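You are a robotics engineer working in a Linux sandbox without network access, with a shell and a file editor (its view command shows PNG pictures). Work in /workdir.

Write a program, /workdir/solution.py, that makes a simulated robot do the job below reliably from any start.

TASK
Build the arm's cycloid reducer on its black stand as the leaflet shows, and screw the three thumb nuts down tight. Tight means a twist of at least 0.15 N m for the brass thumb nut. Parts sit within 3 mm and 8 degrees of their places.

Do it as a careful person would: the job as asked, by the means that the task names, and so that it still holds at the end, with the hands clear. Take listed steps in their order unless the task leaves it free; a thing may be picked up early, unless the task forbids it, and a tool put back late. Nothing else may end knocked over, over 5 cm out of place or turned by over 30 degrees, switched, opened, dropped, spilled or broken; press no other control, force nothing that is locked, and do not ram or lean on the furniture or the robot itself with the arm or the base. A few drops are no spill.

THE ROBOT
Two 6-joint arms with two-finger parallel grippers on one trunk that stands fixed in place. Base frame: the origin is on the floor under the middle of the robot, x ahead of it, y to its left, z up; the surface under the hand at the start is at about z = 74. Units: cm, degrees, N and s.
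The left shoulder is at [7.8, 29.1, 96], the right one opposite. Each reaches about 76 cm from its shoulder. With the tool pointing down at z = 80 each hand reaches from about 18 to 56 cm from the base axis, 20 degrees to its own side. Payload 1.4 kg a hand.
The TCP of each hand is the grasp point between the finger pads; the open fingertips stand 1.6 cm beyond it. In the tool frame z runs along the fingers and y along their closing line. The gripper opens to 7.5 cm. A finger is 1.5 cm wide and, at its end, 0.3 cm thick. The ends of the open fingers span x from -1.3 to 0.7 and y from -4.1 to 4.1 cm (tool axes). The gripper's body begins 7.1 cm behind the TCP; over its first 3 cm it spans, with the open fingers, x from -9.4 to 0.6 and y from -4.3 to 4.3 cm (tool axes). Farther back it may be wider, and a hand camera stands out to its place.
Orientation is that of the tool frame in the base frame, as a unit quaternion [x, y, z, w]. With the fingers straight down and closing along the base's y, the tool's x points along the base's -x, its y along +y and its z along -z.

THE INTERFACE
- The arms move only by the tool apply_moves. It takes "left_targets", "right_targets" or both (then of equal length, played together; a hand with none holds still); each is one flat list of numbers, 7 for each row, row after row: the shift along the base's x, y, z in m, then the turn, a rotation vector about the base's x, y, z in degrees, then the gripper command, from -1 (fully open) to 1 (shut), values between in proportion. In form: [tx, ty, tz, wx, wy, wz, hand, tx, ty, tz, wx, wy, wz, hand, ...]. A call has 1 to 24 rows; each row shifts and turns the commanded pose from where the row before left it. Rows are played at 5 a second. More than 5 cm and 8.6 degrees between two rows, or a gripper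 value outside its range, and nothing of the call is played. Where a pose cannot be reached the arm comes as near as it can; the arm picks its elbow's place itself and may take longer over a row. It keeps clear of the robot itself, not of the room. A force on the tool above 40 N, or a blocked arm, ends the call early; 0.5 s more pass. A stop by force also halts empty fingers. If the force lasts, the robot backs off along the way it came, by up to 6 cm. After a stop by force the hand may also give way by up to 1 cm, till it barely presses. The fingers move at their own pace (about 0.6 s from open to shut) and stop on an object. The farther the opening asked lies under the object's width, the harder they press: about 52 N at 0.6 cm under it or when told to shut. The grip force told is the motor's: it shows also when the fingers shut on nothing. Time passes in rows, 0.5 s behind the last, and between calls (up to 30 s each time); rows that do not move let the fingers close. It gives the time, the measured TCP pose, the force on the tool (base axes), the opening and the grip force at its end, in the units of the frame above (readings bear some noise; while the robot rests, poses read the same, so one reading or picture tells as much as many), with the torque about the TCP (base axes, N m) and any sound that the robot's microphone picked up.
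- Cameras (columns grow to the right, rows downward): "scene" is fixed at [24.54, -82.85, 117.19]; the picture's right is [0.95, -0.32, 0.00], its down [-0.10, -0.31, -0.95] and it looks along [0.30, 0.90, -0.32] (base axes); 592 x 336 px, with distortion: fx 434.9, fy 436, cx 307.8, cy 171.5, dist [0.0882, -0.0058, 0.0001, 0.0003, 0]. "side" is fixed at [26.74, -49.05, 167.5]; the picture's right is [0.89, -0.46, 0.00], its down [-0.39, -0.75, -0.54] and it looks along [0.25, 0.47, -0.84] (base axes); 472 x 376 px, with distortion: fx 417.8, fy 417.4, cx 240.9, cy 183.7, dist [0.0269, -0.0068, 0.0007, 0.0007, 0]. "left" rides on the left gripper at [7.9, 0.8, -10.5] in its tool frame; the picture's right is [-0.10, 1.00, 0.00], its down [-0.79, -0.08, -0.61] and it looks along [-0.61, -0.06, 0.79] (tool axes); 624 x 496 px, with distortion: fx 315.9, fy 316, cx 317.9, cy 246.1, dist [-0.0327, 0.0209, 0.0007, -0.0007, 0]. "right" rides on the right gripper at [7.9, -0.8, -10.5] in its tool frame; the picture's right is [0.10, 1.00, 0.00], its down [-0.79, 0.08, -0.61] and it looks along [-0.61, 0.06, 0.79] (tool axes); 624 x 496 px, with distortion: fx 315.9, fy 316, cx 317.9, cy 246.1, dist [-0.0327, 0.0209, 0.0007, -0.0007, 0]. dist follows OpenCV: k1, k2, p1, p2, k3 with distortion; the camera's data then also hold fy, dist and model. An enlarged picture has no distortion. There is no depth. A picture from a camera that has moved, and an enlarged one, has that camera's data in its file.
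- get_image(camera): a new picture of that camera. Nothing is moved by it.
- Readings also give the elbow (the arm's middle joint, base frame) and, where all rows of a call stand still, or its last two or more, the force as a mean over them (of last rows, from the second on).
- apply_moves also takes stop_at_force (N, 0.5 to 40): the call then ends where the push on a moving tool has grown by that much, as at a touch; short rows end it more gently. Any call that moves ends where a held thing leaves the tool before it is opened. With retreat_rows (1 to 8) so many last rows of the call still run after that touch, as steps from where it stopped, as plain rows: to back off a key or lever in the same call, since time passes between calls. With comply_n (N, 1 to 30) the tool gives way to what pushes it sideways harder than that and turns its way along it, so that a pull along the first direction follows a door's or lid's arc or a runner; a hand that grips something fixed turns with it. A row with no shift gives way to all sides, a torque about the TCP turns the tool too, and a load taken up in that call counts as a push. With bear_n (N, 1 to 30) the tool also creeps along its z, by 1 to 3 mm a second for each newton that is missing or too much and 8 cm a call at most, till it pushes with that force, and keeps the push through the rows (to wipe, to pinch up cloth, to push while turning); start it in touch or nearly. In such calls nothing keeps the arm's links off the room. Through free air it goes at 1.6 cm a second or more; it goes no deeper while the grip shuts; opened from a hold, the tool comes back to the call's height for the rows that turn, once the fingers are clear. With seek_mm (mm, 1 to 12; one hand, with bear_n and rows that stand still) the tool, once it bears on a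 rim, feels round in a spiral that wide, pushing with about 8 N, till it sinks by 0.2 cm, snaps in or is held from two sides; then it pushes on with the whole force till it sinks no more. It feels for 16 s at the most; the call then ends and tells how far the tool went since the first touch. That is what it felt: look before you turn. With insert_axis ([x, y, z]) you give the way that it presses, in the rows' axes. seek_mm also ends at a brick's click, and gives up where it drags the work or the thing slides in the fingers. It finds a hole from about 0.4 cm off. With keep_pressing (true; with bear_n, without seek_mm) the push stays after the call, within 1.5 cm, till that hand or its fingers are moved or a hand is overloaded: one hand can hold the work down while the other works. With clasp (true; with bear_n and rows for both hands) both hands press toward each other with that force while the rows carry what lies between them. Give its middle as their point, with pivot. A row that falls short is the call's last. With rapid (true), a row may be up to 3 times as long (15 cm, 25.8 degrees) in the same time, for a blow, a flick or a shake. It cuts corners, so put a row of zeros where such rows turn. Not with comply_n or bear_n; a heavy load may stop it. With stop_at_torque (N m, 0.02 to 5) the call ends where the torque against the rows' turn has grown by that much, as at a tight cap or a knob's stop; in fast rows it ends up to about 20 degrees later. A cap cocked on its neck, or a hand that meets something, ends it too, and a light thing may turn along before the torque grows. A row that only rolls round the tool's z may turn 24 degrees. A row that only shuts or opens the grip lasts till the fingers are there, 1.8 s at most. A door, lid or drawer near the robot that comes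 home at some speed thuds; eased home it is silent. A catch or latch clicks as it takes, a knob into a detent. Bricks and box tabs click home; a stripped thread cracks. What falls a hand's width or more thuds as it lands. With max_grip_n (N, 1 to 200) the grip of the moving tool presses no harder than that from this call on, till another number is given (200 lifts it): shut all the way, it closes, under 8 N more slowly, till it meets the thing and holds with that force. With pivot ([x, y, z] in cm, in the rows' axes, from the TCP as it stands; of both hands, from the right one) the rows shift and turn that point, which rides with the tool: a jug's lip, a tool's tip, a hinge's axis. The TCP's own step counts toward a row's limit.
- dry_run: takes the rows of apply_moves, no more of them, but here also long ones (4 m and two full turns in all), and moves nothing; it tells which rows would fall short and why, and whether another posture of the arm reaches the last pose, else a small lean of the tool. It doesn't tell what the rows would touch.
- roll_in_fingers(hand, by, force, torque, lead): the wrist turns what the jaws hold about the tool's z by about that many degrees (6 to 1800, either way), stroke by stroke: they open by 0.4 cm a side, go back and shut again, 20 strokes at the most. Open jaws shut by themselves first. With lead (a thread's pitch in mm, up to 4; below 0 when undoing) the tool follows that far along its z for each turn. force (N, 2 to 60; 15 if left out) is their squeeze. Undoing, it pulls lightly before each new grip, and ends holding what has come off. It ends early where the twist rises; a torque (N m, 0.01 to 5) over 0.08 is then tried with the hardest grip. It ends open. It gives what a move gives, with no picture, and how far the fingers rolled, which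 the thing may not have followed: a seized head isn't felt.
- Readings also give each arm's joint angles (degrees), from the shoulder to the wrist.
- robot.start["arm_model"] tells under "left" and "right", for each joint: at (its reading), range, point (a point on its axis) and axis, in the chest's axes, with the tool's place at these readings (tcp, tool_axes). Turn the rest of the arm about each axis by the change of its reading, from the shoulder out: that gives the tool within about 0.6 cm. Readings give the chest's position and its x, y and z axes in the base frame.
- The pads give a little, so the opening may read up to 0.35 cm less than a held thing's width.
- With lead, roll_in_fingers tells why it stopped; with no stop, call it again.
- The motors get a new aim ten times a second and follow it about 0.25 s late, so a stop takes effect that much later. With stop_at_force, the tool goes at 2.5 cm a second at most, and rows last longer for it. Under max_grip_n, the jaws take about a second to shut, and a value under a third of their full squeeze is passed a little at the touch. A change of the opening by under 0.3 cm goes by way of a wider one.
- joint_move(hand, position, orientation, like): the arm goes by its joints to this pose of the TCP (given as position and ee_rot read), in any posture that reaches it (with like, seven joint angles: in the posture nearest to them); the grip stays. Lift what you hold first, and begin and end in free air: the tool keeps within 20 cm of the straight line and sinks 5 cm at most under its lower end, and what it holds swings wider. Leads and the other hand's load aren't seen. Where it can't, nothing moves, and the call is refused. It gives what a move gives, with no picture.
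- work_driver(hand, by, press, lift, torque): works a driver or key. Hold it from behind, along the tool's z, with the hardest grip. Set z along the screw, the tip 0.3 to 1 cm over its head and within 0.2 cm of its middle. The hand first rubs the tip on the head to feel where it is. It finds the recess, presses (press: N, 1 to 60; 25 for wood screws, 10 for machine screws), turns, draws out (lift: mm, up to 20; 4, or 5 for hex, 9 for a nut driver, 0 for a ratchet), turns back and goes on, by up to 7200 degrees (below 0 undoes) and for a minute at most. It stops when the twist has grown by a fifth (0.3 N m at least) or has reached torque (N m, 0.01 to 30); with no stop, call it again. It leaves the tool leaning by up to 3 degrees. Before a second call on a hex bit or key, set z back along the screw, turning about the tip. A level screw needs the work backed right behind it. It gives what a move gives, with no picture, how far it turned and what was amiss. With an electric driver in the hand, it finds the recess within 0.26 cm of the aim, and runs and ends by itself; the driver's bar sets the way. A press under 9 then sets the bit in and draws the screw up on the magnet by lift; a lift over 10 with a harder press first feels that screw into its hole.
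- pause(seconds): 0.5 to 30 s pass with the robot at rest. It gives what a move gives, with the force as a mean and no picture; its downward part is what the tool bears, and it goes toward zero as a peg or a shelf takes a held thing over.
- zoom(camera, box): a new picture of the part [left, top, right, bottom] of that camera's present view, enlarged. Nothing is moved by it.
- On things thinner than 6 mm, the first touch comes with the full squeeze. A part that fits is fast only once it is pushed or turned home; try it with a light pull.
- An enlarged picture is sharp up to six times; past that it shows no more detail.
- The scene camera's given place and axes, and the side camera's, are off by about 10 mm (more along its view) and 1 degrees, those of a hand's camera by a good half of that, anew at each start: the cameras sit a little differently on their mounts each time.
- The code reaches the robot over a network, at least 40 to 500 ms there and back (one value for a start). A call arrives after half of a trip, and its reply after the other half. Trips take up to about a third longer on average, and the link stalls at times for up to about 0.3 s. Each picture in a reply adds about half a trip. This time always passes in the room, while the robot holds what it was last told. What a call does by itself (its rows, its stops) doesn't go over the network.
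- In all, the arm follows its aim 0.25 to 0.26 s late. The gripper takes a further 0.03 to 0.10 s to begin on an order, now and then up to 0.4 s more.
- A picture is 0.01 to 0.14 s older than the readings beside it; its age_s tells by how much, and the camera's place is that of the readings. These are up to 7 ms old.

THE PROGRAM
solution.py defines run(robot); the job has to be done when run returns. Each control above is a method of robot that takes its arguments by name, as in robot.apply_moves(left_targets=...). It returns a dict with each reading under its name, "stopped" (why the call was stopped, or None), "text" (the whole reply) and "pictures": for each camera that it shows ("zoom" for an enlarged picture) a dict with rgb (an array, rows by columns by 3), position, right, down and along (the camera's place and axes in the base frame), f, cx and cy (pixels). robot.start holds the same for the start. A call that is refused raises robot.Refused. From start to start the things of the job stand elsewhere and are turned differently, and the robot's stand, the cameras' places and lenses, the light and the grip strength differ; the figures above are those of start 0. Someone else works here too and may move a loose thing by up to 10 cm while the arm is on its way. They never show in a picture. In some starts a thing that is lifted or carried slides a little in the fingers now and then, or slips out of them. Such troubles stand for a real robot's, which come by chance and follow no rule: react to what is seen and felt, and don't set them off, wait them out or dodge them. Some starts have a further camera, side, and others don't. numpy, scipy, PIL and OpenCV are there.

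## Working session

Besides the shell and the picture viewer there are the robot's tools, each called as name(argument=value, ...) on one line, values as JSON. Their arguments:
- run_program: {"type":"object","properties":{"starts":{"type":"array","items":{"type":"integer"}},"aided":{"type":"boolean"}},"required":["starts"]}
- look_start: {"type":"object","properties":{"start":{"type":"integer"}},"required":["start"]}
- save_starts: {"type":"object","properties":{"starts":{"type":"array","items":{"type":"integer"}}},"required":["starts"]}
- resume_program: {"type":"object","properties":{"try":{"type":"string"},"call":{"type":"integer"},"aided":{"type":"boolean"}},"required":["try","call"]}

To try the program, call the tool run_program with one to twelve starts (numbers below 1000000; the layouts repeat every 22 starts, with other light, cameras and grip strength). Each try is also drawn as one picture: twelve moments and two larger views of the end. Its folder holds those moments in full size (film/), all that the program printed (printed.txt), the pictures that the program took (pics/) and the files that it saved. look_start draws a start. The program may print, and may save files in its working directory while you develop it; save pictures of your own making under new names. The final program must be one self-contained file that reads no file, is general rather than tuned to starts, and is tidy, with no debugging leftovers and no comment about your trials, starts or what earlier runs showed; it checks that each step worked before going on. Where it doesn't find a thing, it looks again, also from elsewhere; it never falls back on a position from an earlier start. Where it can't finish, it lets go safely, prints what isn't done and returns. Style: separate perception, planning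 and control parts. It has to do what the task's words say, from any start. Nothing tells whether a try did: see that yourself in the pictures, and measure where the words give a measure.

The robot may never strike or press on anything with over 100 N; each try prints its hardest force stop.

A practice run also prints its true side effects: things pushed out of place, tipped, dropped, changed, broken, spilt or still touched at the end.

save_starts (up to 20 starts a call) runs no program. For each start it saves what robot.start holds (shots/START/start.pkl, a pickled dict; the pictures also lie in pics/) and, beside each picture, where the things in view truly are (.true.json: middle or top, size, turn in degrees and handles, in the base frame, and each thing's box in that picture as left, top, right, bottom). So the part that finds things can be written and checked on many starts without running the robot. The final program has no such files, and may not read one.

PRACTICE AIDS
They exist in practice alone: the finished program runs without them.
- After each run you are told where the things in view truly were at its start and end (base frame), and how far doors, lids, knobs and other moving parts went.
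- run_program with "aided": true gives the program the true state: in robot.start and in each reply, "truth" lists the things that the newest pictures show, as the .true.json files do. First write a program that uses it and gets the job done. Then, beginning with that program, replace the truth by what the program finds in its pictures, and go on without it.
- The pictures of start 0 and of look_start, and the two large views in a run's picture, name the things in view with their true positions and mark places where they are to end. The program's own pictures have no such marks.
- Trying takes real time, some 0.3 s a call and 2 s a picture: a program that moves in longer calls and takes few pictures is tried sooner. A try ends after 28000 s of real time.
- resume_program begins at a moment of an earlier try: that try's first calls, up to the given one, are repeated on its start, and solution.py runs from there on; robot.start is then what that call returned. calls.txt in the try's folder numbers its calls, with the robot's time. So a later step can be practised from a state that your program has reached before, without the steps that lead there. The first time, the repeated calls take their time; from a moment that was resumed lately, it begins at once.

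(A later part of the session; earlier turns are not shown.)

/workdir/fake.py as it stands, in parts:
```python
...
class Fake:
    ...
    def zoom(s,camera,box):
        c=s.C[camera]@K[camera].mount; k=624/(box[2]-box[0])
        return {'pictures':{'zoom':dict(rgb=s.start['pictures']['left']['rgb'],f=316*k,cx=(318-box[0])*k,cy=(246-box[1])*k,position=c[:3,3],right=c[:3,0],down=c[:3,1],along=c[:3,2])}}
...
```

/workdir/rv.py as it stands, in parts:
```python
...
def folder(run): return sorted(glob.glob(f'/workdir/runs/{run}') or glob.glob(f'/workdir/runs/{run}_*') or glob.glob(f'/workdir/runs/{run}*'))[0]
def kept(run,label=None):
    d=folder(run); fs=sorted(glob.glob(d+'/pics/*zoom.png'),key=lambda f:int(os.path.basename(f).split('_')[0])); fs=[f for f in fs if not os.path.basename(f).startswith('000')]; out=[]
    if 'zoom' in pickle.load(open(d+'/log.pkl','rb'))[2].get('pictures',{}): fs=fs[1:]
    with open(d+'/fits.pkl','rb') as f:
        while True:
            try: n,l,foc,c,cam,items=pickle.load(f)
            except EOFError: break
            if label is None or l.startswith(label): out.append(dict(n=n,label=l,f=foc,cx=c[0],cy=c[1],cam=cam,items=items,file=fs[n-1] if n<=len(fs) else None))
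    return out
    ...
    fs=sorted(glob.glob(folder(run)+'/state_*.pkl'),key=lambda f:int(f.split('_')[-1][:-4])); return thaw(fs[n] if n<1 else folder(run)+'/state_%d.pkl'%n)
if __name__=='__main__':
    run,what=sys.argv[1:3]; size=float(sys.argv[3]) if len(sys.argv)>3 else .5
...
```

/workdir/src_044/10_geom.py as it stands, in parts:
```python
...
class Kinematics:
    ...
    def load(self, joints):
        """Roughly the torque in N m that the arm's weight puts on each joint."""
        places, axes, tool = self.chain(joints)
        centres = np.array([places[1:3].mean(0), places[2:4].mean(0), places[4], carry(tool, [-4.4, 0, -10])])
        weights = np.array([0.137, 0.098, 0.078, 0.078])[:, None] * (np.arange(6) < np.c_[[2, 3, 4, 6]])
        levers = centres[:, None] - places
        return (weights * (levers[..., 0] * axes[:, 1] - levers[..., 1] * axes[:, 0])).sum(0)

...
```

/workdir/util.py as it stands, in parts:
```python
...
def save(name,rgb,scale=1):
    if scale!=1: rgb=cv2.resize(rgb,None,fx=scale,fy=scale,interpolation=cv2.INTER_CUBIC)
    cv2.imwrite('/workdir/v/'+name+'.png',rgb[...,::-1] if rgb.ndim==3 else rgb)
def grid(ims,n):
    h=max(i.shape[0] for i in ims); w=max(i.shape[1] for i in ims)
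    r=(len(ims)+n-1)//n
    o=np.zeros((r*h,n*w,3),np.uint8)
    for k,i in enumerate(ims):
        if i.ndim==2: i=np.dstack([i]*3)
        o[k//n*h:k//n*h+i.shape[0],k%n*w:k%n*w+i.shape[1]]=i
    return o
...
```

run_program(starts=[87,89,90,91,92,93,95,96,97,98,99,100])

```text
start 87: the program ran to its end; ended at 2687 s after 1227 calls; force stops 0; side effects: none; picture: runs/044_start87/film.png
truly, at the start (base frame, cm): eccentric cam middle [42.5, 2.8, 74.5], turned 163.0 degrees; small red bearing middle [67.9, 6.8, 74.5], turned -19.0 degrees; lobed disc middle [40.5, 28.3, 74.5], turned -82.0 degrees; bronze roller middle [42.3, 9.0, 74.9], turned 10.0 degrees; bronze roller middle [48.4, 12.0, 74.9], turned 116.0 degrees; bronze roller middle [66.2, -9.9, 74.9], turned 37.0 degrees; bronze roller middle [40.1, -12.7, 74.9], turned 132.0 degrees; bronze roller middle [69.3, -0.7, 74.9], turned -144.0 degrees; bronze roller middle [48.1, 16.2, 74.9], turned 140.0 degrees; bronze roller middle [54.4, -37.8, 74.9], turned 136.0 degrees; bronze roller middle [63.9, 6.6, 74.9], turned -89.0 degrees; output flange middle [51.1, 21.7, 76.1], turned -167.0 degrees; large black bearing middle [31.2, 8.5, 74.5], turned 86.0 degrees; reducer cover middle [68.9, 28.3, 75.0], turned 49.0 degrees; white spacer middle [61.2, -12.6, 74.9], turned 82.0 degrees; white spacer middle [69.2, -24.9, 74.9], turned -11.0 degrees
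truly, at the end (base frame, cm): eccentric cam middle [53.5, 0.8, 80.7], turned -92.0 degrees; small red bearing middle [53.5, 0.9, 80.7], turned -61.0 degrees; lobed disc middle [53.5, 1.0, 80.7], turned -90.0 degrees; bronze roller middle [55.9, -1.4, 81.1], turned -7.0 degrees; bronze roller middle [55.9, 3.4, 81.1], turned 153.0 degrees; bronze roller middle [51.1, 3.4, 81.1], turned 91.0 degrees; bronze roller middle [53.5, -2.4, 81.1], turned 144.0 degrees; bronze roller middle [56.9, 1.0, 81.1], turned -76.0 degrees; bronze roller middle [50.1, 1.0, 81.1], turned 134.0 degrees; bronze roller middle [51.1, -1.4, 81.1], turned 179.0 degrees; bronze roller middle [53.5, 4.4, 81.1], turned -71.0 degrees; output flange middle [53.5, 1.0, 82.6], turned 116.0 degrees; large black bearing middle [53.5, 1.0, 82.2], turned 93.0 degrees; reducer cover middle [52.8, 2.3, 83.1], turned 30.0 degrees; white spacer middle [50.4, 6.4, 81.1], turned 106.0 degrees; white spacer middle [50.4, -4.4, 81.1], turned -17.0 degrees
Setback: the white spacer cannot be taken up
The reducer is built and its nuts are tight.

start 89: the program ran to its end; ended at 2193 s after 950 calls; force stops 0; side effects: none; picture: runs/044_start89/film.png
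truly, at the start (base frame, cm): eccentric cam middle [48.5, 13.7, 74.5], turned 53.0 degrees; small red bearing middle [41.2, -10.5, 74.5], turned 100.0 degrees; lobed disc middle [38.4, -3.0, 74.5], turned 20.0 degrees; bronze roller middle [51.1, -38.8, 74.9], turned -123.0 degrees; bronze roller middle [54.6, -16.6, 74.9], turned 21.0 degrees; bronze roller middle [70.2, -0.9, 74.9], turned 66.0 degrees; bronze roller middle [32.8, -24.6, 74.9], turned 47.0 degrees; bronze roller middle [42.8, -39.2, 74.9], turned -173.0 degrees; bronze roller middle [35.8, -21.2, 74.9], turned 4.0 degrees; bronze roller middle [68.8, -13.1, 74.9], turned -16.0 degrees; bronze roller middle [50.6, -27.7, 75.9], turned 135.0 degrees; output flange middle [41.9, 18.9, 76.1], turned -141.0 degrees; large black bearing middle [61.9, 11.2, 74.5], turned -9.0 degrees; reducer cover middle [62.5, 24.2, 75.0], turned -116.0 degrees; white spacer middle [31.4, -16.6, 74.9], turned -175.0 degrees; white spacer middle [30.9, -7.6, 74.9], turned 98.0 degrees
truly, at the end (base frame, cm): eccentric cam middle [53.5, -4.2, 80.7], turned -90.0 degrees; small red bearing middle [53.5, -4.1, 80.7], turned 105.0 degrees; lobed disc middle [53.4, -4.1, 80.7], turned -39.0 degrees; bronze roller middle [53.5, -7.4, 81.1], turned -88.0 degrees; bronze roller middle [55.9, -6.4, 81.1], turned 25.0 degrees; bronze roller middle [53.5, -0.6, 81.1], turned 43.0 degrees; bronze roller middle [55.9, -1.6, 81.1], turned 35.0 degrees; bronze roller middle [56.9, -4.0, 81.1], turned -125.0 degrees; bronze roller middle [51.1, -6.4, 81.1], turned 16.0 degrees; bronze roller middle [51.1, -1.6, 81.1], turned 8.0 degrees; bronze roller middle [50.1, -4.0, 81.1], turned 166.0 degrees; output flange middle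 [53.5, -4.0, 82.6], turned -142.0 degrees; large black bearing middle [53.5, -4.0, 82.2], turned -16.0 degrees; reducer cover middle [52.7, -5.4, 83.1], turned 150.0 degrees; white spacer middle [50.4, 1.4, 81.1], turned -145.0 degrees; white spacer middle [50.4, -9.4, 81.1], turned 73.0 degrees
Setback: the output flange is not where it was
Setback: stopped in row 9 (left hand): the held thing left the tool; the commanded pose is now the measured one
The reducer is built and its nuts are tight.

start 90: the program ran to its end; ended at 1626 s after 892 calls; force stops 0; side effects: none; picture: runs/044_start90/film.png
truly, at the start (base frame, cm): eccentric cam middle [22.0, 38.9, 74.5], turned -89.0 degrees; small red bearing middle [65.4, 27.0, 74.5], turned 134.0 degrees; lobed disc middle [30.8, 25.0, 74.5], turned 28.0 degrees; bronze roller middle [52.9, -14.1, 74.9], turned 98.0 degrees; bronze roller middle [51.8, -18.2, 74.9], turned -74.0 degrees; bronze roller middle [34.7, 4.0, 74.9], turned -93.0 degrees; bronze roller middle [62.3, -22.7, 74.9], turned 115.0 degrees; bronze roller middle [30.6, 15.0, 74.9], turned -136.0 degrees; bronze roller middle [57.8, 0.6, 74.9], turned 105.0 degrees; bronze roller middle [59.0, 21.6, 74.9], turned 142.0 degrees; bronze roller middle [52.6, -10.9, 74.9], turned 123.0 degrees; output flange middle [50.9, 27.3, 76.1], turned -86.0 degrees; large black bearing middle [47.6, 36.4, 74.5], turned 132.0 degrees; reducer cover middle [68.4, 38.9, 75.0], turned 112.0 degrees; white spacer middle [34.1, 18.6, 74.9], turned -9.0 degrees; white spacer middle [37.1, 14.1, 74.9], turned 17.0 degrees
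truly, at the end (base frame, cm): eccentric cam middle [48.5, 10.8, 80.7], turned -93.0 degrees; small red bearing middle [48.5, 10.8, 80.7], turned 115.0 degrees; lobed disc middle [48.5, 10.7, 80.7], turned 65.0 degrees; bronze roller middle [50.9, 13.4, 81.1], turned 151.0 degrees; bronze roller middle [48.5, 7.6, 81.1], turned -45.0 degrees; bronze roller middle [46.1, 8.6, 81.1], turned -83.0 degrees; bronze roller middle [46.1, 13.4, 81.1], turned 158.0 degrees; bronze roller middle [50.9, 8.6, 81.1], turned -132.0 degrees; bronze roller middle [51.9, 11.0, 81.1], turned 141.0 degrees; bronze roller middle [45.1, 11.0, 81.1], turned 146.0 degrees; output flange middle [48.5, 11.0, 82.6], turned -89.0 degrees; large black bearing middle [48.5, 11.1, 82.2], turned 95.0 degrees; reducer cover middle [47.7, 12.4, 83.1], turned 30.0 degrees; white spacer middle [54.7, 11.0, 81.1], turned -11.0 degrees; white spacer middle [45.4, 16.4, 81.1], turned 17.0 degrees; white spacer middle [45.4, 5.6, 81.1], turned -3.0 degrees
Setback: left hand out of reach, approached as far as the arm can
The reducer is built and its nuts are tight.

start 91: the program ran to its end; ended at 1713 s after 841 calls; force stops 0; side effects: none; picture: runs/044_start91/film.png
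truly, at the start (base frame, cm): eccentric cam middle [47.0, 32.4, 74.5], turned -167.0 degrees; small red bearing middle [42.8, 28.3, 74.5], turned -96.0 degrees; lobed disc middle [32.4, 36.7, 74.5], turned -171.0 degrees; bronze roller middle [54.5, -23.4, 74.9], turned -104.0 degrees; bronze roller middle [24.0, -5.2, 74.9], turned 6.0 degrees; bronze roller middle [64.5, -5.4, 74.9], turned -100.0 degrees; bronze roller middle [60.1, -27.1, 74.9], turned -140.0 degrees; bronze roller middle [48.6, 23.0, 74.9], turned 63.0 degrees; bronze roller middle [47.1, -30.6, 74.9], turned 4.0 degrees; bronze roller middle [31.9, 12.0, 74.9], turned 83.0 degrees; bronze roller middle [35.0, -17.1, 74.9], turned 21.0 degrees; output flange middle [61.7, 13.3, 76.1], turned 166.0 degrees; large black bearing middle [35.7, 17.3, 74.5], turned 6.0 degrees; reducer cover middle [63.6, 26.5, 75.0], turned 139.0 degrees; white spacer middle [59.0, -15.9, 74.9], turned -18.0 degrees; white spacer middle [34.4, 1.1, 74.9], turned 81.0 degrees
truly, at the end (base frame, cm): eccentric cam middle [48.5, 5.8, 80.7], turned -92.0 degrees; small red bearing middle [48.5, 5.9, 80.7], turned -121.0 degrees; lobed disc middle [48.6, 5.8, 80.7], turned 167.0 degrees; bronze roller middle [45.1, 6.0, 81.1], turned -92.0 degrees; bronze roller middle [50.9, 8.4, 81.1], turned 65.0 degrees; bronze roller middle [48.5, 9.4, 81.1], turned -83.0 degrees; bronze roller middle [46.1, 8.4, 81.1], turned -105.0 degrees; bronze roller middle [50.9, 3.6, 81.1], turned 39.0 degrees; bronze roller middle [48.5, 2.6, 81.1], turned 58.0 degrees; bronze roller middle [46.1, 3.6, 81.1], turned 82.0 degrees; bronze roller middle [51.9, 6.0, 81.1], turned 51.0 degrees; output flange middle [48.5, 6.0, 82.6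], turned 167.0 degrees; large black bearing middle [48.5, 6.0, 82.2], turned -1.0 degrees; reducer cover middle [47.7, 4.7, 83.1], turned 150.0 degrees; white spacer middle [45.4, 11.4, 81.1], turned 11.0 degrees; white spacer middle [54.7, 6.0, 81.1], turned 104.0 degrees
Setback: the bronze roller is not where it was
The reducer is built and its nuts are tight.

start 92: the program ran to its end; ended at 1986 s after 892 calls; force stops 0; side effects: none; picture: runs/044_start92/film.png
truly, at the start (base frame, cm): eccentric cam middle [36.7, 0.6, 74.5], turned -153.0 degrees; small red bearing middle [35.3, 16.4, 74.5], turned 90.0 degrees; lobed disc middle [61.6, 19.3, 74.5], turned 123.0 degrees; bronze roller middle [65.2, -15.6, 74.9], turned -141.0 degrees; bronze roller middle [50.9, 22.9, 74.9], turned 104.0 degrees; bronze roller middle [64.4, -19.8, 74.9], turned -3.0 degrees; bronze roller middle [65.4, -1.9, 74.9], turned -161.0 degrees; bronze roller middle [38.2, -29.2, 74.6], turned -179.0 degrees; bronze roller middle [50.0, 27.7, 74.9], turned 31.0 degrees; bronze roller middle [40.3, -13.2, 75.9], turned 118.0 degrees; bronze roller middle [66.5, -26.5, 74.9], turned -73.0 degrees; output flange middle [38.6, 26.4, 76.1], turned -91.0 degrees; large black bearing middle [56.4, 39.7, 74.5], turned 117.0 degrees; reducer cover middle [22.4, 18.4, 75.0], turned -179.0 degrees; white spacer middle [49.4, -21.2, 74.9], turned 150.0 degrees; white spacer middle [37.0, -5.3, 74.9], turned -134.0 degrees
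truly, at the end (base frame, cm): eccentric cam middle [48.5, 5.8, 80.7], turned -92.0 degrees; small red bearing middle [48.4, 5.9, 80.7], turned 84.0 degrees; lobed disc middle [48.5, 5.7, 80.7], turned 116.0 degrees; bronze roller middle [50.9, 8.4, 81.1], turned -118.0 degrees; bronze roller middle [50.9, 3.6, 81.1], turned 80.0 degrees; bronze roller middle [45.1, 6.0, 81.1], turned 38.0 degrees; bronze roller middle [46.1, 8.4, 81.1], turned -107.0 degrees; bronze roller middle [46.1, 3.6, 81.1], turned 0.0 degrees; bronze roller middle [51.9, 6.0, 81.1], turned 148.0 degrees; bronze roller middle [48.5, 2.6, 81.1], turned -37.0 degrees; output flange middle [48.5, 6.0, 82.6], turned -141.0 degrees; large black bearing middle [48.5, 6.0, 82.2], turned 79.0 degrees; reducer cover middle [47.7, 4.7, 83.1], turned 150.0 degrees; white spacer middle [45.4, 0.6, 81.1], turned 174.0 degrees; white spacer middle [54.7, 6.0, 81.1], turned -110.0 degrees; white spacer middle [45.4, 11.4, 81.1], turned 11.0 degrees
Setback: the bronze roller is not where it was
Setback: the bronze roller is not where it was
Setback: the bronze roller is not where it was
The reducer is built and its nuts are tight.

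start 93: the program ran to its end; ended at 1609 s after 860 calls; force stops 0; side effects: none; picture: runs/044_start93/film.png
truly, at the start (base frame, cm): eccentric cam middle [33.5, 17.5, 74.5], turned -125.0 degrees; small red bearing middle [30.9, 1.4, 74.5], turned -41.0 degrees; lobed disc middle [62.8, 12.4, 74.5], turned -175.0 degrees; bronze roller middle [25.1, -3.9, 74.9], turned 148.0 degrees; bronze roller middle [63.5, -24.4, 74.9], turned -84.0 degrees; bronze roller middle [31.2, -21.1, 74.9], turned -129.0 degrees; bronze roller middle [52.3, -6.1, 74.9], turned -59.0 degrees; bronze roller middle [60.4, -13.6, 74.9], turned -25.0 degrees; bronze roller middle [47.2, -22.7, 75.9], turned -55.0 degrees; bronze roller middle [45.8, -6.2, 74.9], turned -97.0 degrees; bronze roller middle [52.4, -15.0, 74.9], turned 3.0 degrees; output flange middle [29.7, 9.9, 76.1], turned 64.0 degrees; large black bearing middle [48.7, 45.0, 74.5], turned -113.0 degrees; reducer cover middle [53.1, 27.7, 75.0], turned -121.0 degrees; white spacer middle [29.1, -6.8, 74.9], turned 9.0 degrees; white spacer middle [36.7, -10.4, 74.9], turned 34.0 degrees
truly, at the end (base frame, cm): eccentric cam middle [48.5, 5.8, 80.7], turned -90.0 degrees; small red bearing middle [48.5, 5.9, 80.7], turned -15.0 degrees; lobed disc middle [48.6, 5.9, 80.7], turned 169.0 degrees; bronze roller middle [50.9, 3.6, 81.1], turned -169.0 degrees; bronze roller middle [50.9, 8.5, 81.1], turned -49.0 degrees; bronze roller middle [51.9, 6.0, 81.1], turned -99.0 degrees; bronze roller middle [46.1, 8.4, 81.1], turned 5.0 degrees; bronze roller middle [48.5, 2.6, 81.1], turned -18.0 degrees; bronze roller middle [46.1, 3.6, 81.1], turned -86.0 degrees; bronze roller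 middle [45.1, 6.0, 81.1], turned 29.0 degrees; output flange middle [48.5, 6.0, 82.6], turned 67.0 degrees; large black bearing middle [48.4, 6.0, 82.2], turned -168.0 degrees; reducer cover middle [50.0, 6.0, 83.1], turned -90.0 degrees; white spacer middle [45.4, 0.6, 81.1], turned 38.0 degrees; white spacer middle [54.7, 6.1, 81.1], turned 62.0 degrees; white spacer middle [45.4, 11.4, 81.1], turned -116.0 degrees
The reducer is built and its nuts are tight.

start 95: the program ran to its end; ended at 1507 s after 792 calls; force stops 0; side effects: none; picture: runs/044_start95/film.png
truly, at the start (base frame, cm): eccentric cam middle [6.5, 47.8, 74.5], turned -39.0 degrees; small red bearing middle [32.9, 60.3, 74.5], turned 136.0 degrees; lobed disc middle [20.7, 44.9, 74.5], turned -147.0 degrees; bronze roller middle [65.5, 22.6, 74.9], turned 68.0 degrees; bronze roller middle [60.0, 20.6, 75.9], turned -175.0 degrees; bronze roller middle [30.2, 18.1, 74.9], turned 104.0 degrees; bronze roller middle [60.3, 29.1, 74.9], turned 163.0 degrees; bronze roller middle [32.3, 10.2, 74.9], turned -4.0 degrees; bronze roller middle [30.7, 49.4, 74.9], turned -5.0 degrees; bronze roller middle [55.2, 16.4, 75.9], turned 60.0 degrees; bronze roller middle [46.3, 13.4, 74.9], turned 137.0 degrees; output flange middle [14.1, 52.3, 76.1], turned -67.0 degrees; large black bearing middle [47.8, 51.5, 74.5], turned 17.0 degrees; reducer cover middle [41.5, 66.9, 75.0], turned 60.0 degrees; white spacer middle [27.8, 14.5, 74.9], turned 160.0 degrees; white spacer middle [68.3, 27.6, 74.9], turned -79.0 degrees
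truly, at the end (base frame, cm): eccentric cam middle [37.3, 38.4, 80.7], turned -44.0 degrees; small red bearing middle [37.3, 38.4, 80.7], turned 102.0 degrees; lobed disc middle [37.4, 38.5, 80.7], turned -148.0 degrees; bronze roller middle [34.7, 41.0, 81.1], turned 96.0 degrees; bronze roller middle [33.7, 38.5, 81.1], turned -153.0 degrees; bronze roller middle [39.6, 36.1, 81.1], turned 157.0 degrees; bronze roller middle [37.1, 41.9, 81.1], turned -168.0 degrees; bronze roller middle [40.6, 38.6, 81.1], turned 55.0 degrees; bronze roller middle [34.7, 36.1, 81.1], turned -36.0 degrees; bronze roller middle [39.6, 41.0, 81.1], turned 96.0 degrees; bronze roller middle [37.1, 35.1, 81.1], turned 174.0 degrees; output flange middle [37.1, 38.5, 82.6], turned -45.0 degrees; large black bearing middle [37.1, 38.5, 82.2], turned -3.0 degrees; reducer cover middle [35.6, 38.9, 83.1], turned 75.0 degrees; white spacer middle [31.1, 40.1, 81.1], turned -118.0 degrees; white spacer middle [38.7, 32.5, 81.1], turned -68.0 degrees
The reducer is built and its nuts are tight.

start 96: the program ran to its end; ended at 1913 s after 918 calls; force stops 0; side effects: none; picture: runs/044_start96/film.png
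truly, at the start (base frame, cm): eccentric cam middle [29.7, 16.8, 74.5], turned -62.0 degrees; small red bearing middle [44.4, 8.1, 74.5], turned -8.0 degrees; lobed disc middle [45.0, 15.9, 74.5], turned 50.0 degrees; bronze roller middle [48.9, -45.7, 74.9], turned 92.0 degrees; bronze roller middle [47.1, -19.7, 74.6], turned 11.0 degrees; bronze roller middle [56.5, -22.5, 74.9], turned 19.0 degrees; bronze roller middle [57.3, -40.0, 74.9], turned 147.0 degrees; bronze roller middle [39.8, -39.5, 74.9], turned 41.0 degrees; bronze roller middle [44.4, -23.5, 75.9], turned 156.0 degrees; bronze roller middle [27.4, -30.2, 74.9], turned -71.0 degrees; bronze roller middle [39.2, -34.9, 74.9], turned -24.0 degrees; output flange middle [74.7, -7.5, 76.1], turned 140.0 degrees; large black bearing middle [54.2, 11.6, 74.5], turned 129.0 degrees; reducer cover middle [70.9, 7.9, 75.0], turned 92.0 degrees; white spacer middle [33.9, -31.2, 74.9], turned 141.0 degrees; white spacer middle [31.5, -18.6, 74.9], turned 35.0 degrees
truly, at the end (base frame, cm): eccentric cam middle [53.5, -9.2, 80.7], turned -90.0 degrees; small red bearing middle [53.5, -9.1, 80.7], turned -25.0 degrees; lobed disc middle [53.4, -9.2, 80.7], turned 14.0 degrees; bronze roller middle [56.9, -9.0, 81.1], turned 130.0 degrees; bronze roller middle [53.5, -5.5, 81.1], turned -171.0 degrees; bronze roller middle [53.5, -12.4, 81.1], turned 30.0 degrees; bronze roller middle [55.9, -11.4, 81.1], turned 174.0 degrees; bronze roller middle [50.1, -9.0, 81.1], turned 81.0 degrees; bronze roller middle [55.9, -6.6, 81.1], turned 172.0 degrees; bronze roller middle [51.1, -6.6, 81.1], turned -108.0 degrees; bronze roller middle [51.1, -11.4, 81.1], turned 10.0 degrees; output flange middle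 [53.5, -9.0, 82.6], turned 117.0 degrees; large black bearing middle [53.5, -9.0, 82.2], turned 80.0 degrees; reducer cover middle [52.8, -7.7, 83.1], turned 30.0 degrees; white spacer middle [50.4, -14.4, 81.1], turned 166.0 degrees; white spacer middle [50.4, -3.6, 81.1], turned 35.0 degrees
The reducer is built and its nuts are tight.

start 97: the program ran to its end; ended at 1838 s after 997 calls; force stops 0; side effects: none; picture: runs/044_start97/film.png
truly, at the start (base frame, cm): eccentric cam middle [43.0, 30.7, 74.5], turned 96.0 degrees; small red bearing middle [31.5, 16.8, 74.5], turned 120.0 degrees; lobed disc middle [72.1, 0.2, 74.5], turned 80.0 degrees; bronze roller middle [46.2, -32.8, 75.9], turned -58.0 degrees; bronze roller middle [50.0, -40.7, 74.9], turned 51.0 degrees; bronze roller middle [36.2, -31.2, 74.9], turned 141.0 degrees; bronze roller middle [42.0, -10.6, 74.9], turned -87.0 degrees; bronze roller middle [53.9, 2.2, 74.9], turned 50.0 degrees; bronze roller middle [70.7, -16.7, 74.9], turned 114.0 degrees; bronze roller middle [37.1, -37.0, 74.9], turned -102.0 degrees; bronze roller middle [60.0, -30.6, 74.9], turned -125.0 degrees; output flange middle [47.6, 9.9, 76.1], turned 72.0 degrees; large black bearing middle [36.9, -7.0, 74.5], turned 114.0 degrees; reducer cover middle [65.9, 16.4, 75.0], turned -177.0 degrees; white spacer middle [73.9, -12.4, 74.9], turned 147.0 degrees; white spacer middle [36.2, -12.5, 74.9], turned 26.0 degrees
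truly, at the end (base frame, cm): eccentric cam middle [53.5, -9.2, 80.7], turned -91.0 degrees; small red bearing middle [53.5, -9.2, 80.7], turned 77.0 degrees; lobed disc middle [53.4, -9.1, 80.7], turned -39.0 degrees; bronze roller middle [51.1, -11.4, 81.1], turned -34.0 degrees; bronze roller middle [56.9, -9.0, 81.1], turned 86.0 degrees; bronze roller middle [50.1, -9.0, 81.1], turned 173.0 degrees; bronze roller middle [53.5, -12.4, 81.1], turned -81.0 degrees; bronze roller middle [51.1, -6.6, 81.1], turned 45.0 degrees; bronze roller middle [53.5, -5.6, 81.1], turned 126.0 degrees; bronze roller middle [55.9, -11.4, 81.1], turned -72.0 degrees; bronze roller middle [55.9, -6.6, 81.1], turned -95.0 degrees; output flange middle [53.5, -9.0, 82.6], turned 64.0 degrees; large black bearing middle [53.5, -9.0, 82.2], turned 103.0 degrees; reducer cover middle [52.8, -10.3, 83.1], turned 150.0 degrees; white spacer middle [50.4, -3.6, 81.1], turned 148.0 degrees; white spacer middle [59.7, -9.0, 81.1], turned 13.0 degrees
The reducer is built and its nuts are tight.

start 98: the program ran to its end; ended at 1939 s after 903 calls; force stops 0; side effects: none; picture: runs/044_start98/film.png
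truly, at the start (base frame, cm): eccentric cam middle [67.1, 2.0, 74.5], turned 131.0 degrees; small red bearing middle [59.1, 9.7, 74.5], turned -108.0 degrees; lobed disc middle [27.8, 2.8, 74.5], turned -122.0 degrees; bronze roller middle [53.3, -20.7, 74.9], turned 16.0 degrees; bronze roller middle [61.5, -9.9, 74.9], turned 26.0 degrees; bronze roller middle [57.5, -21.3, 74.9], turned -36.0 degrees; bronze roller middle [67.5, -11.0, 74.9], turned 112.0 degrees; bronze roller middle [44.5, -32.7, 74.9], turned -103.0 degrees; bronze roller middle [36.7, 16.8, 74.9], turned 61.0 degrees; bronze roller middle [32.3, -4.8, 74.9], turned -69.0 degrees; bronze roller middle [41.5, -27.0, 74.9], turned -116.0 degrees; output flange middle [68.4, 8.3, 76.1], turned 13.0 degrees; large black bearing middle [46.7, 38.7, 74.5], turned -118.0 degrees; reducer cover middle [70.1, 22.0, 75.0], turned -102.0 degrees; white spacer middle [35.7, 11.6, 74.9], turned 108.0 degrees; white spacer middle [70.6, -23.6, 74.9], turned -24.0 degrees
truly, at the end (base frame, cm): eccentric cam middle [48.5, 5.8, 80.7], turned -92.0 degrees; small red bearing middle [48.5, 5.8, 80.7], turned -141.0 degrees; lobed disc middle [48.5, 5.9, 80.7], turned -89.0 degrees; bronze roller middle [51.9, 6.0, 81.1], turned 43.0 degrees; bronze roller middle [46.1, 8.4, 81.1], turned 54.0 degrees; bronze roller middle [45.1, 6.0, 81.1], turned -4.0 degrees; bronze roller middle [48.5, 9.4, 81.1], turned 165.0 degrees; bronze roller middle [50.9, 8.4, 81.1], turned -60.0 degrees; bronze roller middle [46.1, 3.6, 81.1], turned 51.0 degrees; bronze roller middle [50.9, 3.6, 81.1], turned -43.0 degrees; bronze roller middle [48.5, 2.6, 81.1], turned -79.0 degrees; output flange middle [48.5, 6.0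, 82.6], turned 13.0 degrees; large black bearing middle [48.5, 6.0, 82.2], turned -169.0 degrees; reducer cover middle [50.0, 6.0, 83.1], turned -90.0 degrees; white spacer middle [54.7, 6.0, 81.1], turned 110.0 degrees; white spacer middle [45.4, 0.7, 81.1], turned 38.0 degrees
The reducer is built and its nuts are tight.

start 99: the program ran to its end; ended at 1946 s after 956 calls; force stops 0; side effects: none; picture: runs/044_start99/film.png
truly, at the start (base frame, cm): eccentric cam middle [39.7, 9.2, 74.5], turned 144.0 degrees; small red bearing middle [49.1, 17.4, 74.5], turned 69.0 degrees; lobed disc middle [35.6, 16.1, 74.5], turned -70.0 degrees; bronze roller middle [43.3, -10.7, 74.9], turned 162.0 degrees; bronze roller middle [51.7, -29.0, 75.9], turned -175.0 degrees; bronze roller middle [45.5, -38.9, 74.9], turned -104.0 degrees; bronze roller middle [61.0, -19.3, 74.9], turned -128.0 degrees; bronze roller middle [38.0, -13.5, 74.9], turned -122.0 degrees; bronze roller middle [68.1, -7.9, 74.9], turned 140.0 degrees; bronze roller middle [54.9, -24.2, 74.9], turned -63.0 degrees; bronze roller middle [63.8, -9.8, 74.9], turned 73.0 degrees; output flange middle [47.7, 38.7, 76.1], turned -28.0 degrees; large black bearing middle [57.0, 26.2, 74.5], turned -153.0 degrees; reducer cover middle [69.5, 28.8, 75.0], turned -64.0 degrees; white spacer middle [68.0, -4.7, 74.9], turned -85.0 degrees; white spacer middle [38.0, 2.2, 74.9], turned 150.0 degrees
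truly, at the end (base frame, cm): eccentric cam middle [53.5, 0.8, 80.7], turned -90.0 degrees; small red bearing middle [53.5, 0.8, 80.7], turned 58.0 degrees; lobed disc middle [53.5, 0.9, 80.7], turned -90.0 degrees; bronze roller middle [50.1, 1.0, 81.1], turned 177.0 degrees; bronze roller middle [55.9, 3.4, 81.1], turned -146.0 degrees; bronze roller middle [51.1, -1.4, 81.1], turned -54.0 degrees; bronze roller middle [55.9, -1.4, 81.1], turned -112.0 degrees; bronze roller middle [56.9, 1.0, 81.1], turned -101.0 degrees; bronze roller middle [53.5, 4.4, 81.1], turned -179.0 degrees; bronze roller middle [53.5, -2.4, 81.1], turned -27.0 degrees; bronze roller middle [51.1, 3.4, 81.1], turned 90.0 degrees; output flange middle [53.5, 1.0, 82.6], turned -38.0 degrees; large black bearing middle [53.5, 1.0, 82.2], turned -177.0 degrees; reducer cover middle [55.1, 1.0, 83.1], turned -90.0 degrees; white spacer middle [50.4, -4.4, 81.1], turned -109.0 degrees; white spacer middle [50.4, 6.4, 81.1], turned 162.0 degrees
The reducer is built and its nuts are tight.

start 100: the program ran to its end; ended at 1674 s after 937 calls; force stops 0; side effects: none; picture: runs/044_start100/film.png
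truly, at the start (base frame, cm): eccentric cam middle [32.6, 5.1, 74.5], turned -103.0 degrees; small red bearing middle [32.3, 26.8, 74.5], turned -142.0 degrees; lobed disc middle [25.7, 26.0, 74.5], turned -173.0 degrees; bronze roller middle [53.1, -8.2, 74.9], turned -67.0 degrees; bronze roller middle [59.7, 4.9, 74.9], turned -180.0 degrees; bronze roller middle [27.4, -29.8, 74.9], turned 25.0 degrees; bronze roller middle [37.3, 14.7, 74.9], turned 63.0 degrees; bronze roller middle [43.8, 22.2, 74.9], turned 138.0 degrees; bronze roller middle [60.0, -7.8, 74.9], turned 129.0 degrees; bronze roller middle [33.2, -24.8, 74.9], turned 25.0 degrees; bronze roller middle [54.2, -17.1, 74.9], turned -104.0 degrees; output flange middle [76.6, 15.0, 76.1], turned -26.0 degrees; large black bearing middle [55.7, 23.6, 74.5], turned -165.0 degrees; reducer cover middle [46.2, 47.7, 75.0], turned 16.0 degrees; white spacer middle [34.0, 1.0, 74.9], turned 101.0 degrees; white spacer middle [66.3, -2.2, 74.9], turned -152.0 degrees
truly, at the end (base frame, cm): eccentric cam middle [48.5, 5.8, 80.7], turned -92.0 degrees; small red bearing middle [48.5, 5.9, 80.7], turned -126.0 degrees; lobed disc middle [48.5, 6.0, 80.7], turned -92.0 degrees; bronze roller middle [48.5, 2.6, 81.1], turned -43.0 degrees; bronze roller middle [50.9, 3.6, 81.1], turned 157.0 degrees; bronze roller middle [48.5, 9.4, 81.1], turned 3.0 degrees; bronze roller middle [46.1, 3.6, 81.1], turned 51.0 degrees; bronze roller middle [51.9, 6.0, 81.1], turned 125.0 degrees; bronze roller middle [46.1, 8.4, 81.1], turned 150.0 degrees; bronze roller middle [50.9, 8.4, 81.1], turned 69.0 degrees; bronze roller middle [45.1, 6.0, 81.1], turned -77.0 degrees; output flange middle [48.5, 6.0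, 82.6], turned -40.0 degrees; large black bearing middle [48.5, 6.0, 82.2], turned 179.0 degrees; reducer cover middle [50.1, 6.0, 83.1], turned -90.0 degrees; white spacer middle [54.7, 6.1, 81.1], turned 127.0 degrees; white spacer middle [45.4, 0.7, 81.1], turned -119.0 degrees
The reducer is built and its nuts are tight.
```

```bash
cd /workdir; ls runs/044_start90 runs/044_start90/film; ls runs/044_start90/pics | tail -5; cat runs/044_start90/pics/$(ls runs/044_start90/pics | grep json | tail -1); head -5 runs/044_start90/calls.txt; cat > t92.py <<'E'
from rv import *
ims=[]
for run in sys.argv[1:]:
    fs=sorted(glob.glob(folder(run)+'/pics/*zoom.png'),key=lambda f:int(os.path.basename(f).split('_')[0]))
    im=cv2.resize(cv2.imread(fs[-1])[::-1,::-1,::-1],None,fx=.7,fy=.7,interpolation=cv2.INTER_AREA); cv2.putText(im,run,(3,14),0,.5,(255,0,255),1); ims.append(im)
save('a',grid(ims,4))
E
python t92.py $(ls runs | grep ^044)
```

```text
runs/044_start90:
calls.txt
film
film.png
pics
printed.txt
solution.py

runs/044_start90/film:
00_0s.png
01_48s.png
02_94s.png
03_160s.png
04_268s.png
05_374s.png
06_579s.png
07_757s.png
08_937s.png
09_1154s.png
10_1348s.png
11_1626s.png
915_zoom.png
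924_zoom.json
924_zoom.png
943_zoom.json
943_zoom.png
{"position": [41.16, -2.8, 93.87], "right": [-0.8953, 0.4343, 0.0996], "down": [0.3627, 0.5808, 0.7288], "along": [0.2586, 0.6886, -0.6775], "f": 868.2, "cx": 340.3, "cy": 319.5, "age_s": 0.038}1 0.8 s joint_move
2 1.6 s joint_move
3 6.0 s apply_moves
4 8.2 s apply_moves
5 8.3 s zoom
```

View /workdir/v/a.png

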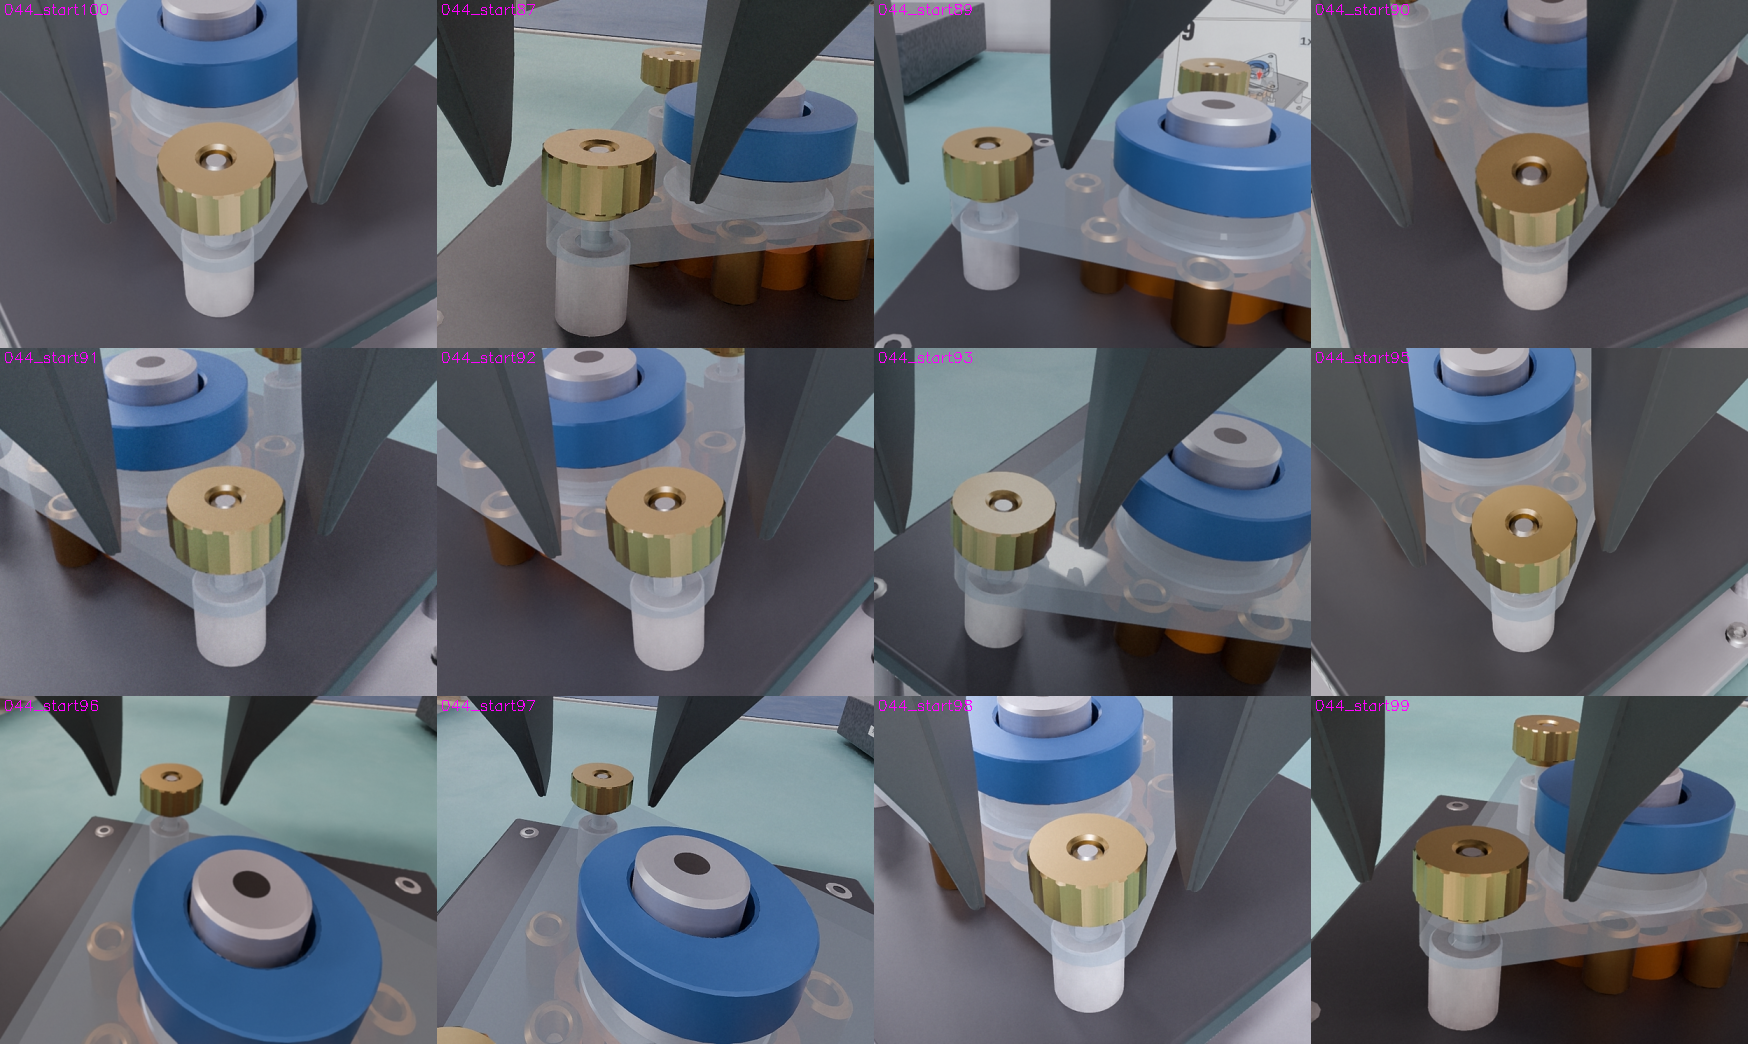

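```bash
cd /workdir; cat > t93.py <<'E'
from rv import *
import json
ims=[];gear=[]
for run in sys.argv[1:]:
    d=folder(run); f=sorted(glob.glob(d+'/film/*.png'))[-1]; im=cv2.imread(f)[...,::-1]
    hsv=cv2.cvtColor(im,cv2.COLOR_RGB2HSV); blue=((hsv[...,0]>100)&(hsv[...,0]<112)&(hsv[...,1]>130)).astype(np.float32)
    brass=((hsv[...,0]>12)&(hsv[...,0]<30)&(hsv[...,1]>70)).astype(np.float32); teal=((hsv[...,0]>85)&(hsv[...,0]<100)).astype(np.float32)
    s=cv2.blur(blue,(15,15))*cv2.blur(brass,(61,61))*cv2.blur(teal,(121,121))**2; y,x=np.unravel_index(s.argmax(),s.shape)
    c=cv2.getRectSubPix(np.ascontiguousarray(im),(140,110),(float(x),float(y+15))); c=cv2.resize(c,None,fx=3,fy=3,interpolation=cv2.INTER_CUBIC); cv2.putText(c,run,(3,14),0,.5,(255,0,255),1); ims.append(c)
    fs=sorted(glob.glob(d+'/pics/*zoom.json'),key=lambda f:int(os.path.basename(f).split('_')[0])); js=[json.load(open(f)) for f in fs]
    ix=[i for i in range(60,len(js)-1) if np.allclose(js[i]['position'],js[i+1]['position'],atol=.05) and js[i+1]['f']>2.5*js[i]['f']]
    if ix:
        g=cv2.resize(cv2.imread(fs[ix[-1]][:-4]+'png')[::-1,::-1,::-1],None,fx=.45,fy=.45,interpolation=cv2.INTER_AREA); cv2.putText(g,run,(3,14),0,.5,(255,0,255),1); gear.append(g)
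save('a',grid(ims,4)); save('b',grid(gear,6))
E
python t93.py $(ls runs | grep ^044)
```

```text
Traceback (most recent call last):
  File "/workdir/t93.py", line 14, in <module>
    save('a',grid(ims,4)); save('b',grid(gear,6))
                                    ~~~~^^^^^^^^
  File "/workdir/util.py", line 13, in grid
    h=max(i.shape[0] for i in ims); w=max(i.shape[1] for i in ims)
ValueError: max() iterable argument is empty
```

View /workdir/v/a.png

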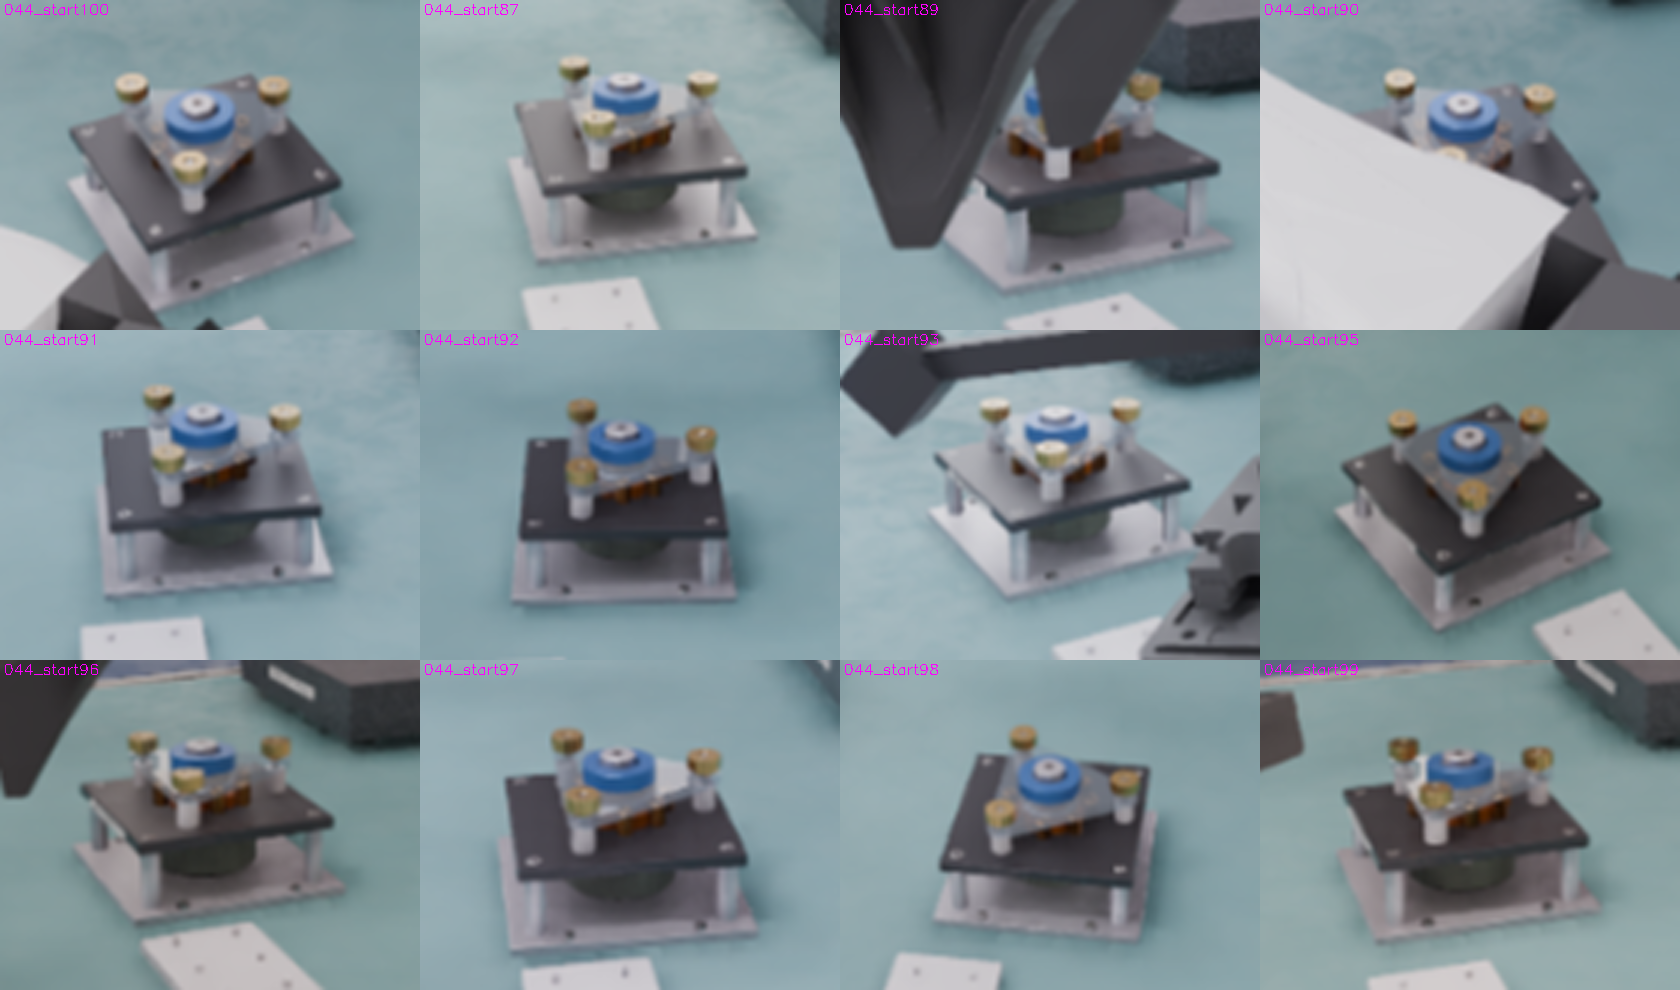

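View /workdir/v/b.png

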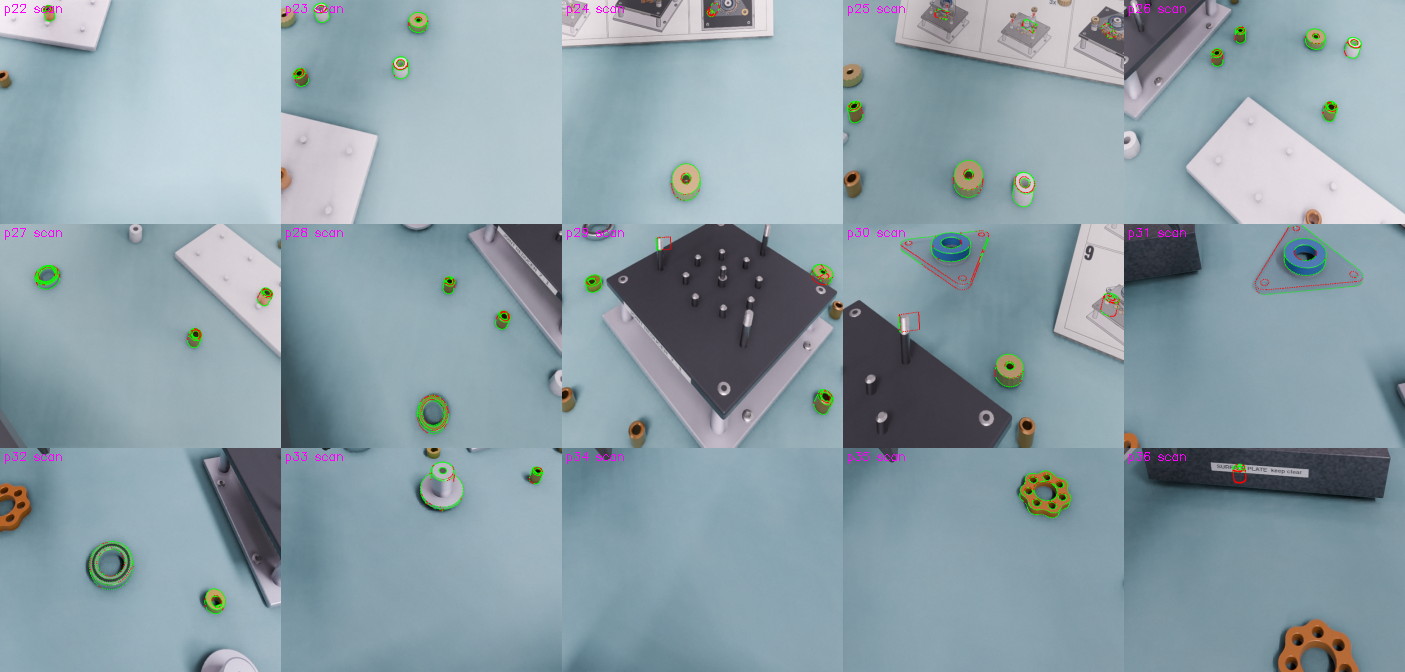

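```bash
cd /workdir; sed -i "s/js\[i+1\]\['f'\]>2.5\*js\[i\]\['f'\]/js[i+1]['f']>1.5*js[i]['f'] and js[i+1]['f']>1800/" t93.py; python t93.py $(ls runs | grep ^044); cat > t94.py <<'E'
"""pictures of a final-file run round its setbacks (joint_move pairs)"""
from rv import *
def pictures(run):
    d=folder(run); fs=sorted(glob.glob(d+'/pics/*zoom.png'),key=lambda f:int(os.path.basename(f).split('_')[0]))
    calls=[l.split() for l in open(d+'/calls.txt')]; n=0; marks=[]
    for a,b in zip(calls,calls[1:]):
        n+=a[3]=='zoom'
        if a[3]==b[3]=='joint_move': marks.append((int(a[0]),float(a[1]),n))
    return fs,marks[1:-1]
if __name__=='__main__':
    ims=[]
    for a in sys.argv[1:]:
        run,*rng=a.split(':'); fs,marks=pictures(run); print(run,marks)
        ns=range(int(rng[0]),int(rng[1])+1) if rng else [n for m in marks for n in (m[2]-1,m[2],m[2]+1)]
        for n in ns:
            im=cv2.resize(cv2.imread(fs[n-1])[::-1,::-1,::-1],None,fx=.42,fy=.42,interpolation=cv2.INTER_AREA); cv2.putText(im,'%s p%d'%(run[9:],n),(3,14),0,.5,(255,0,255),1); ims.append(im)
    save('a',grid(ims,6))
E
python t94.py 044_start87 044_start89 044_start90 044_start91 044_start92
```

```text
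044_start87 [(604, 1316.7, 182)]
044_start89 [(365, 801.0, 126), (492, 1083.9, 167)]
044_start90 [(80, 182.8, 34)]
044_start91 [(203, 389.0, 79)]
044_start92 [(296, 587.2, 108), (316, 658.3, 114), (334, 723.9, 119)]
```

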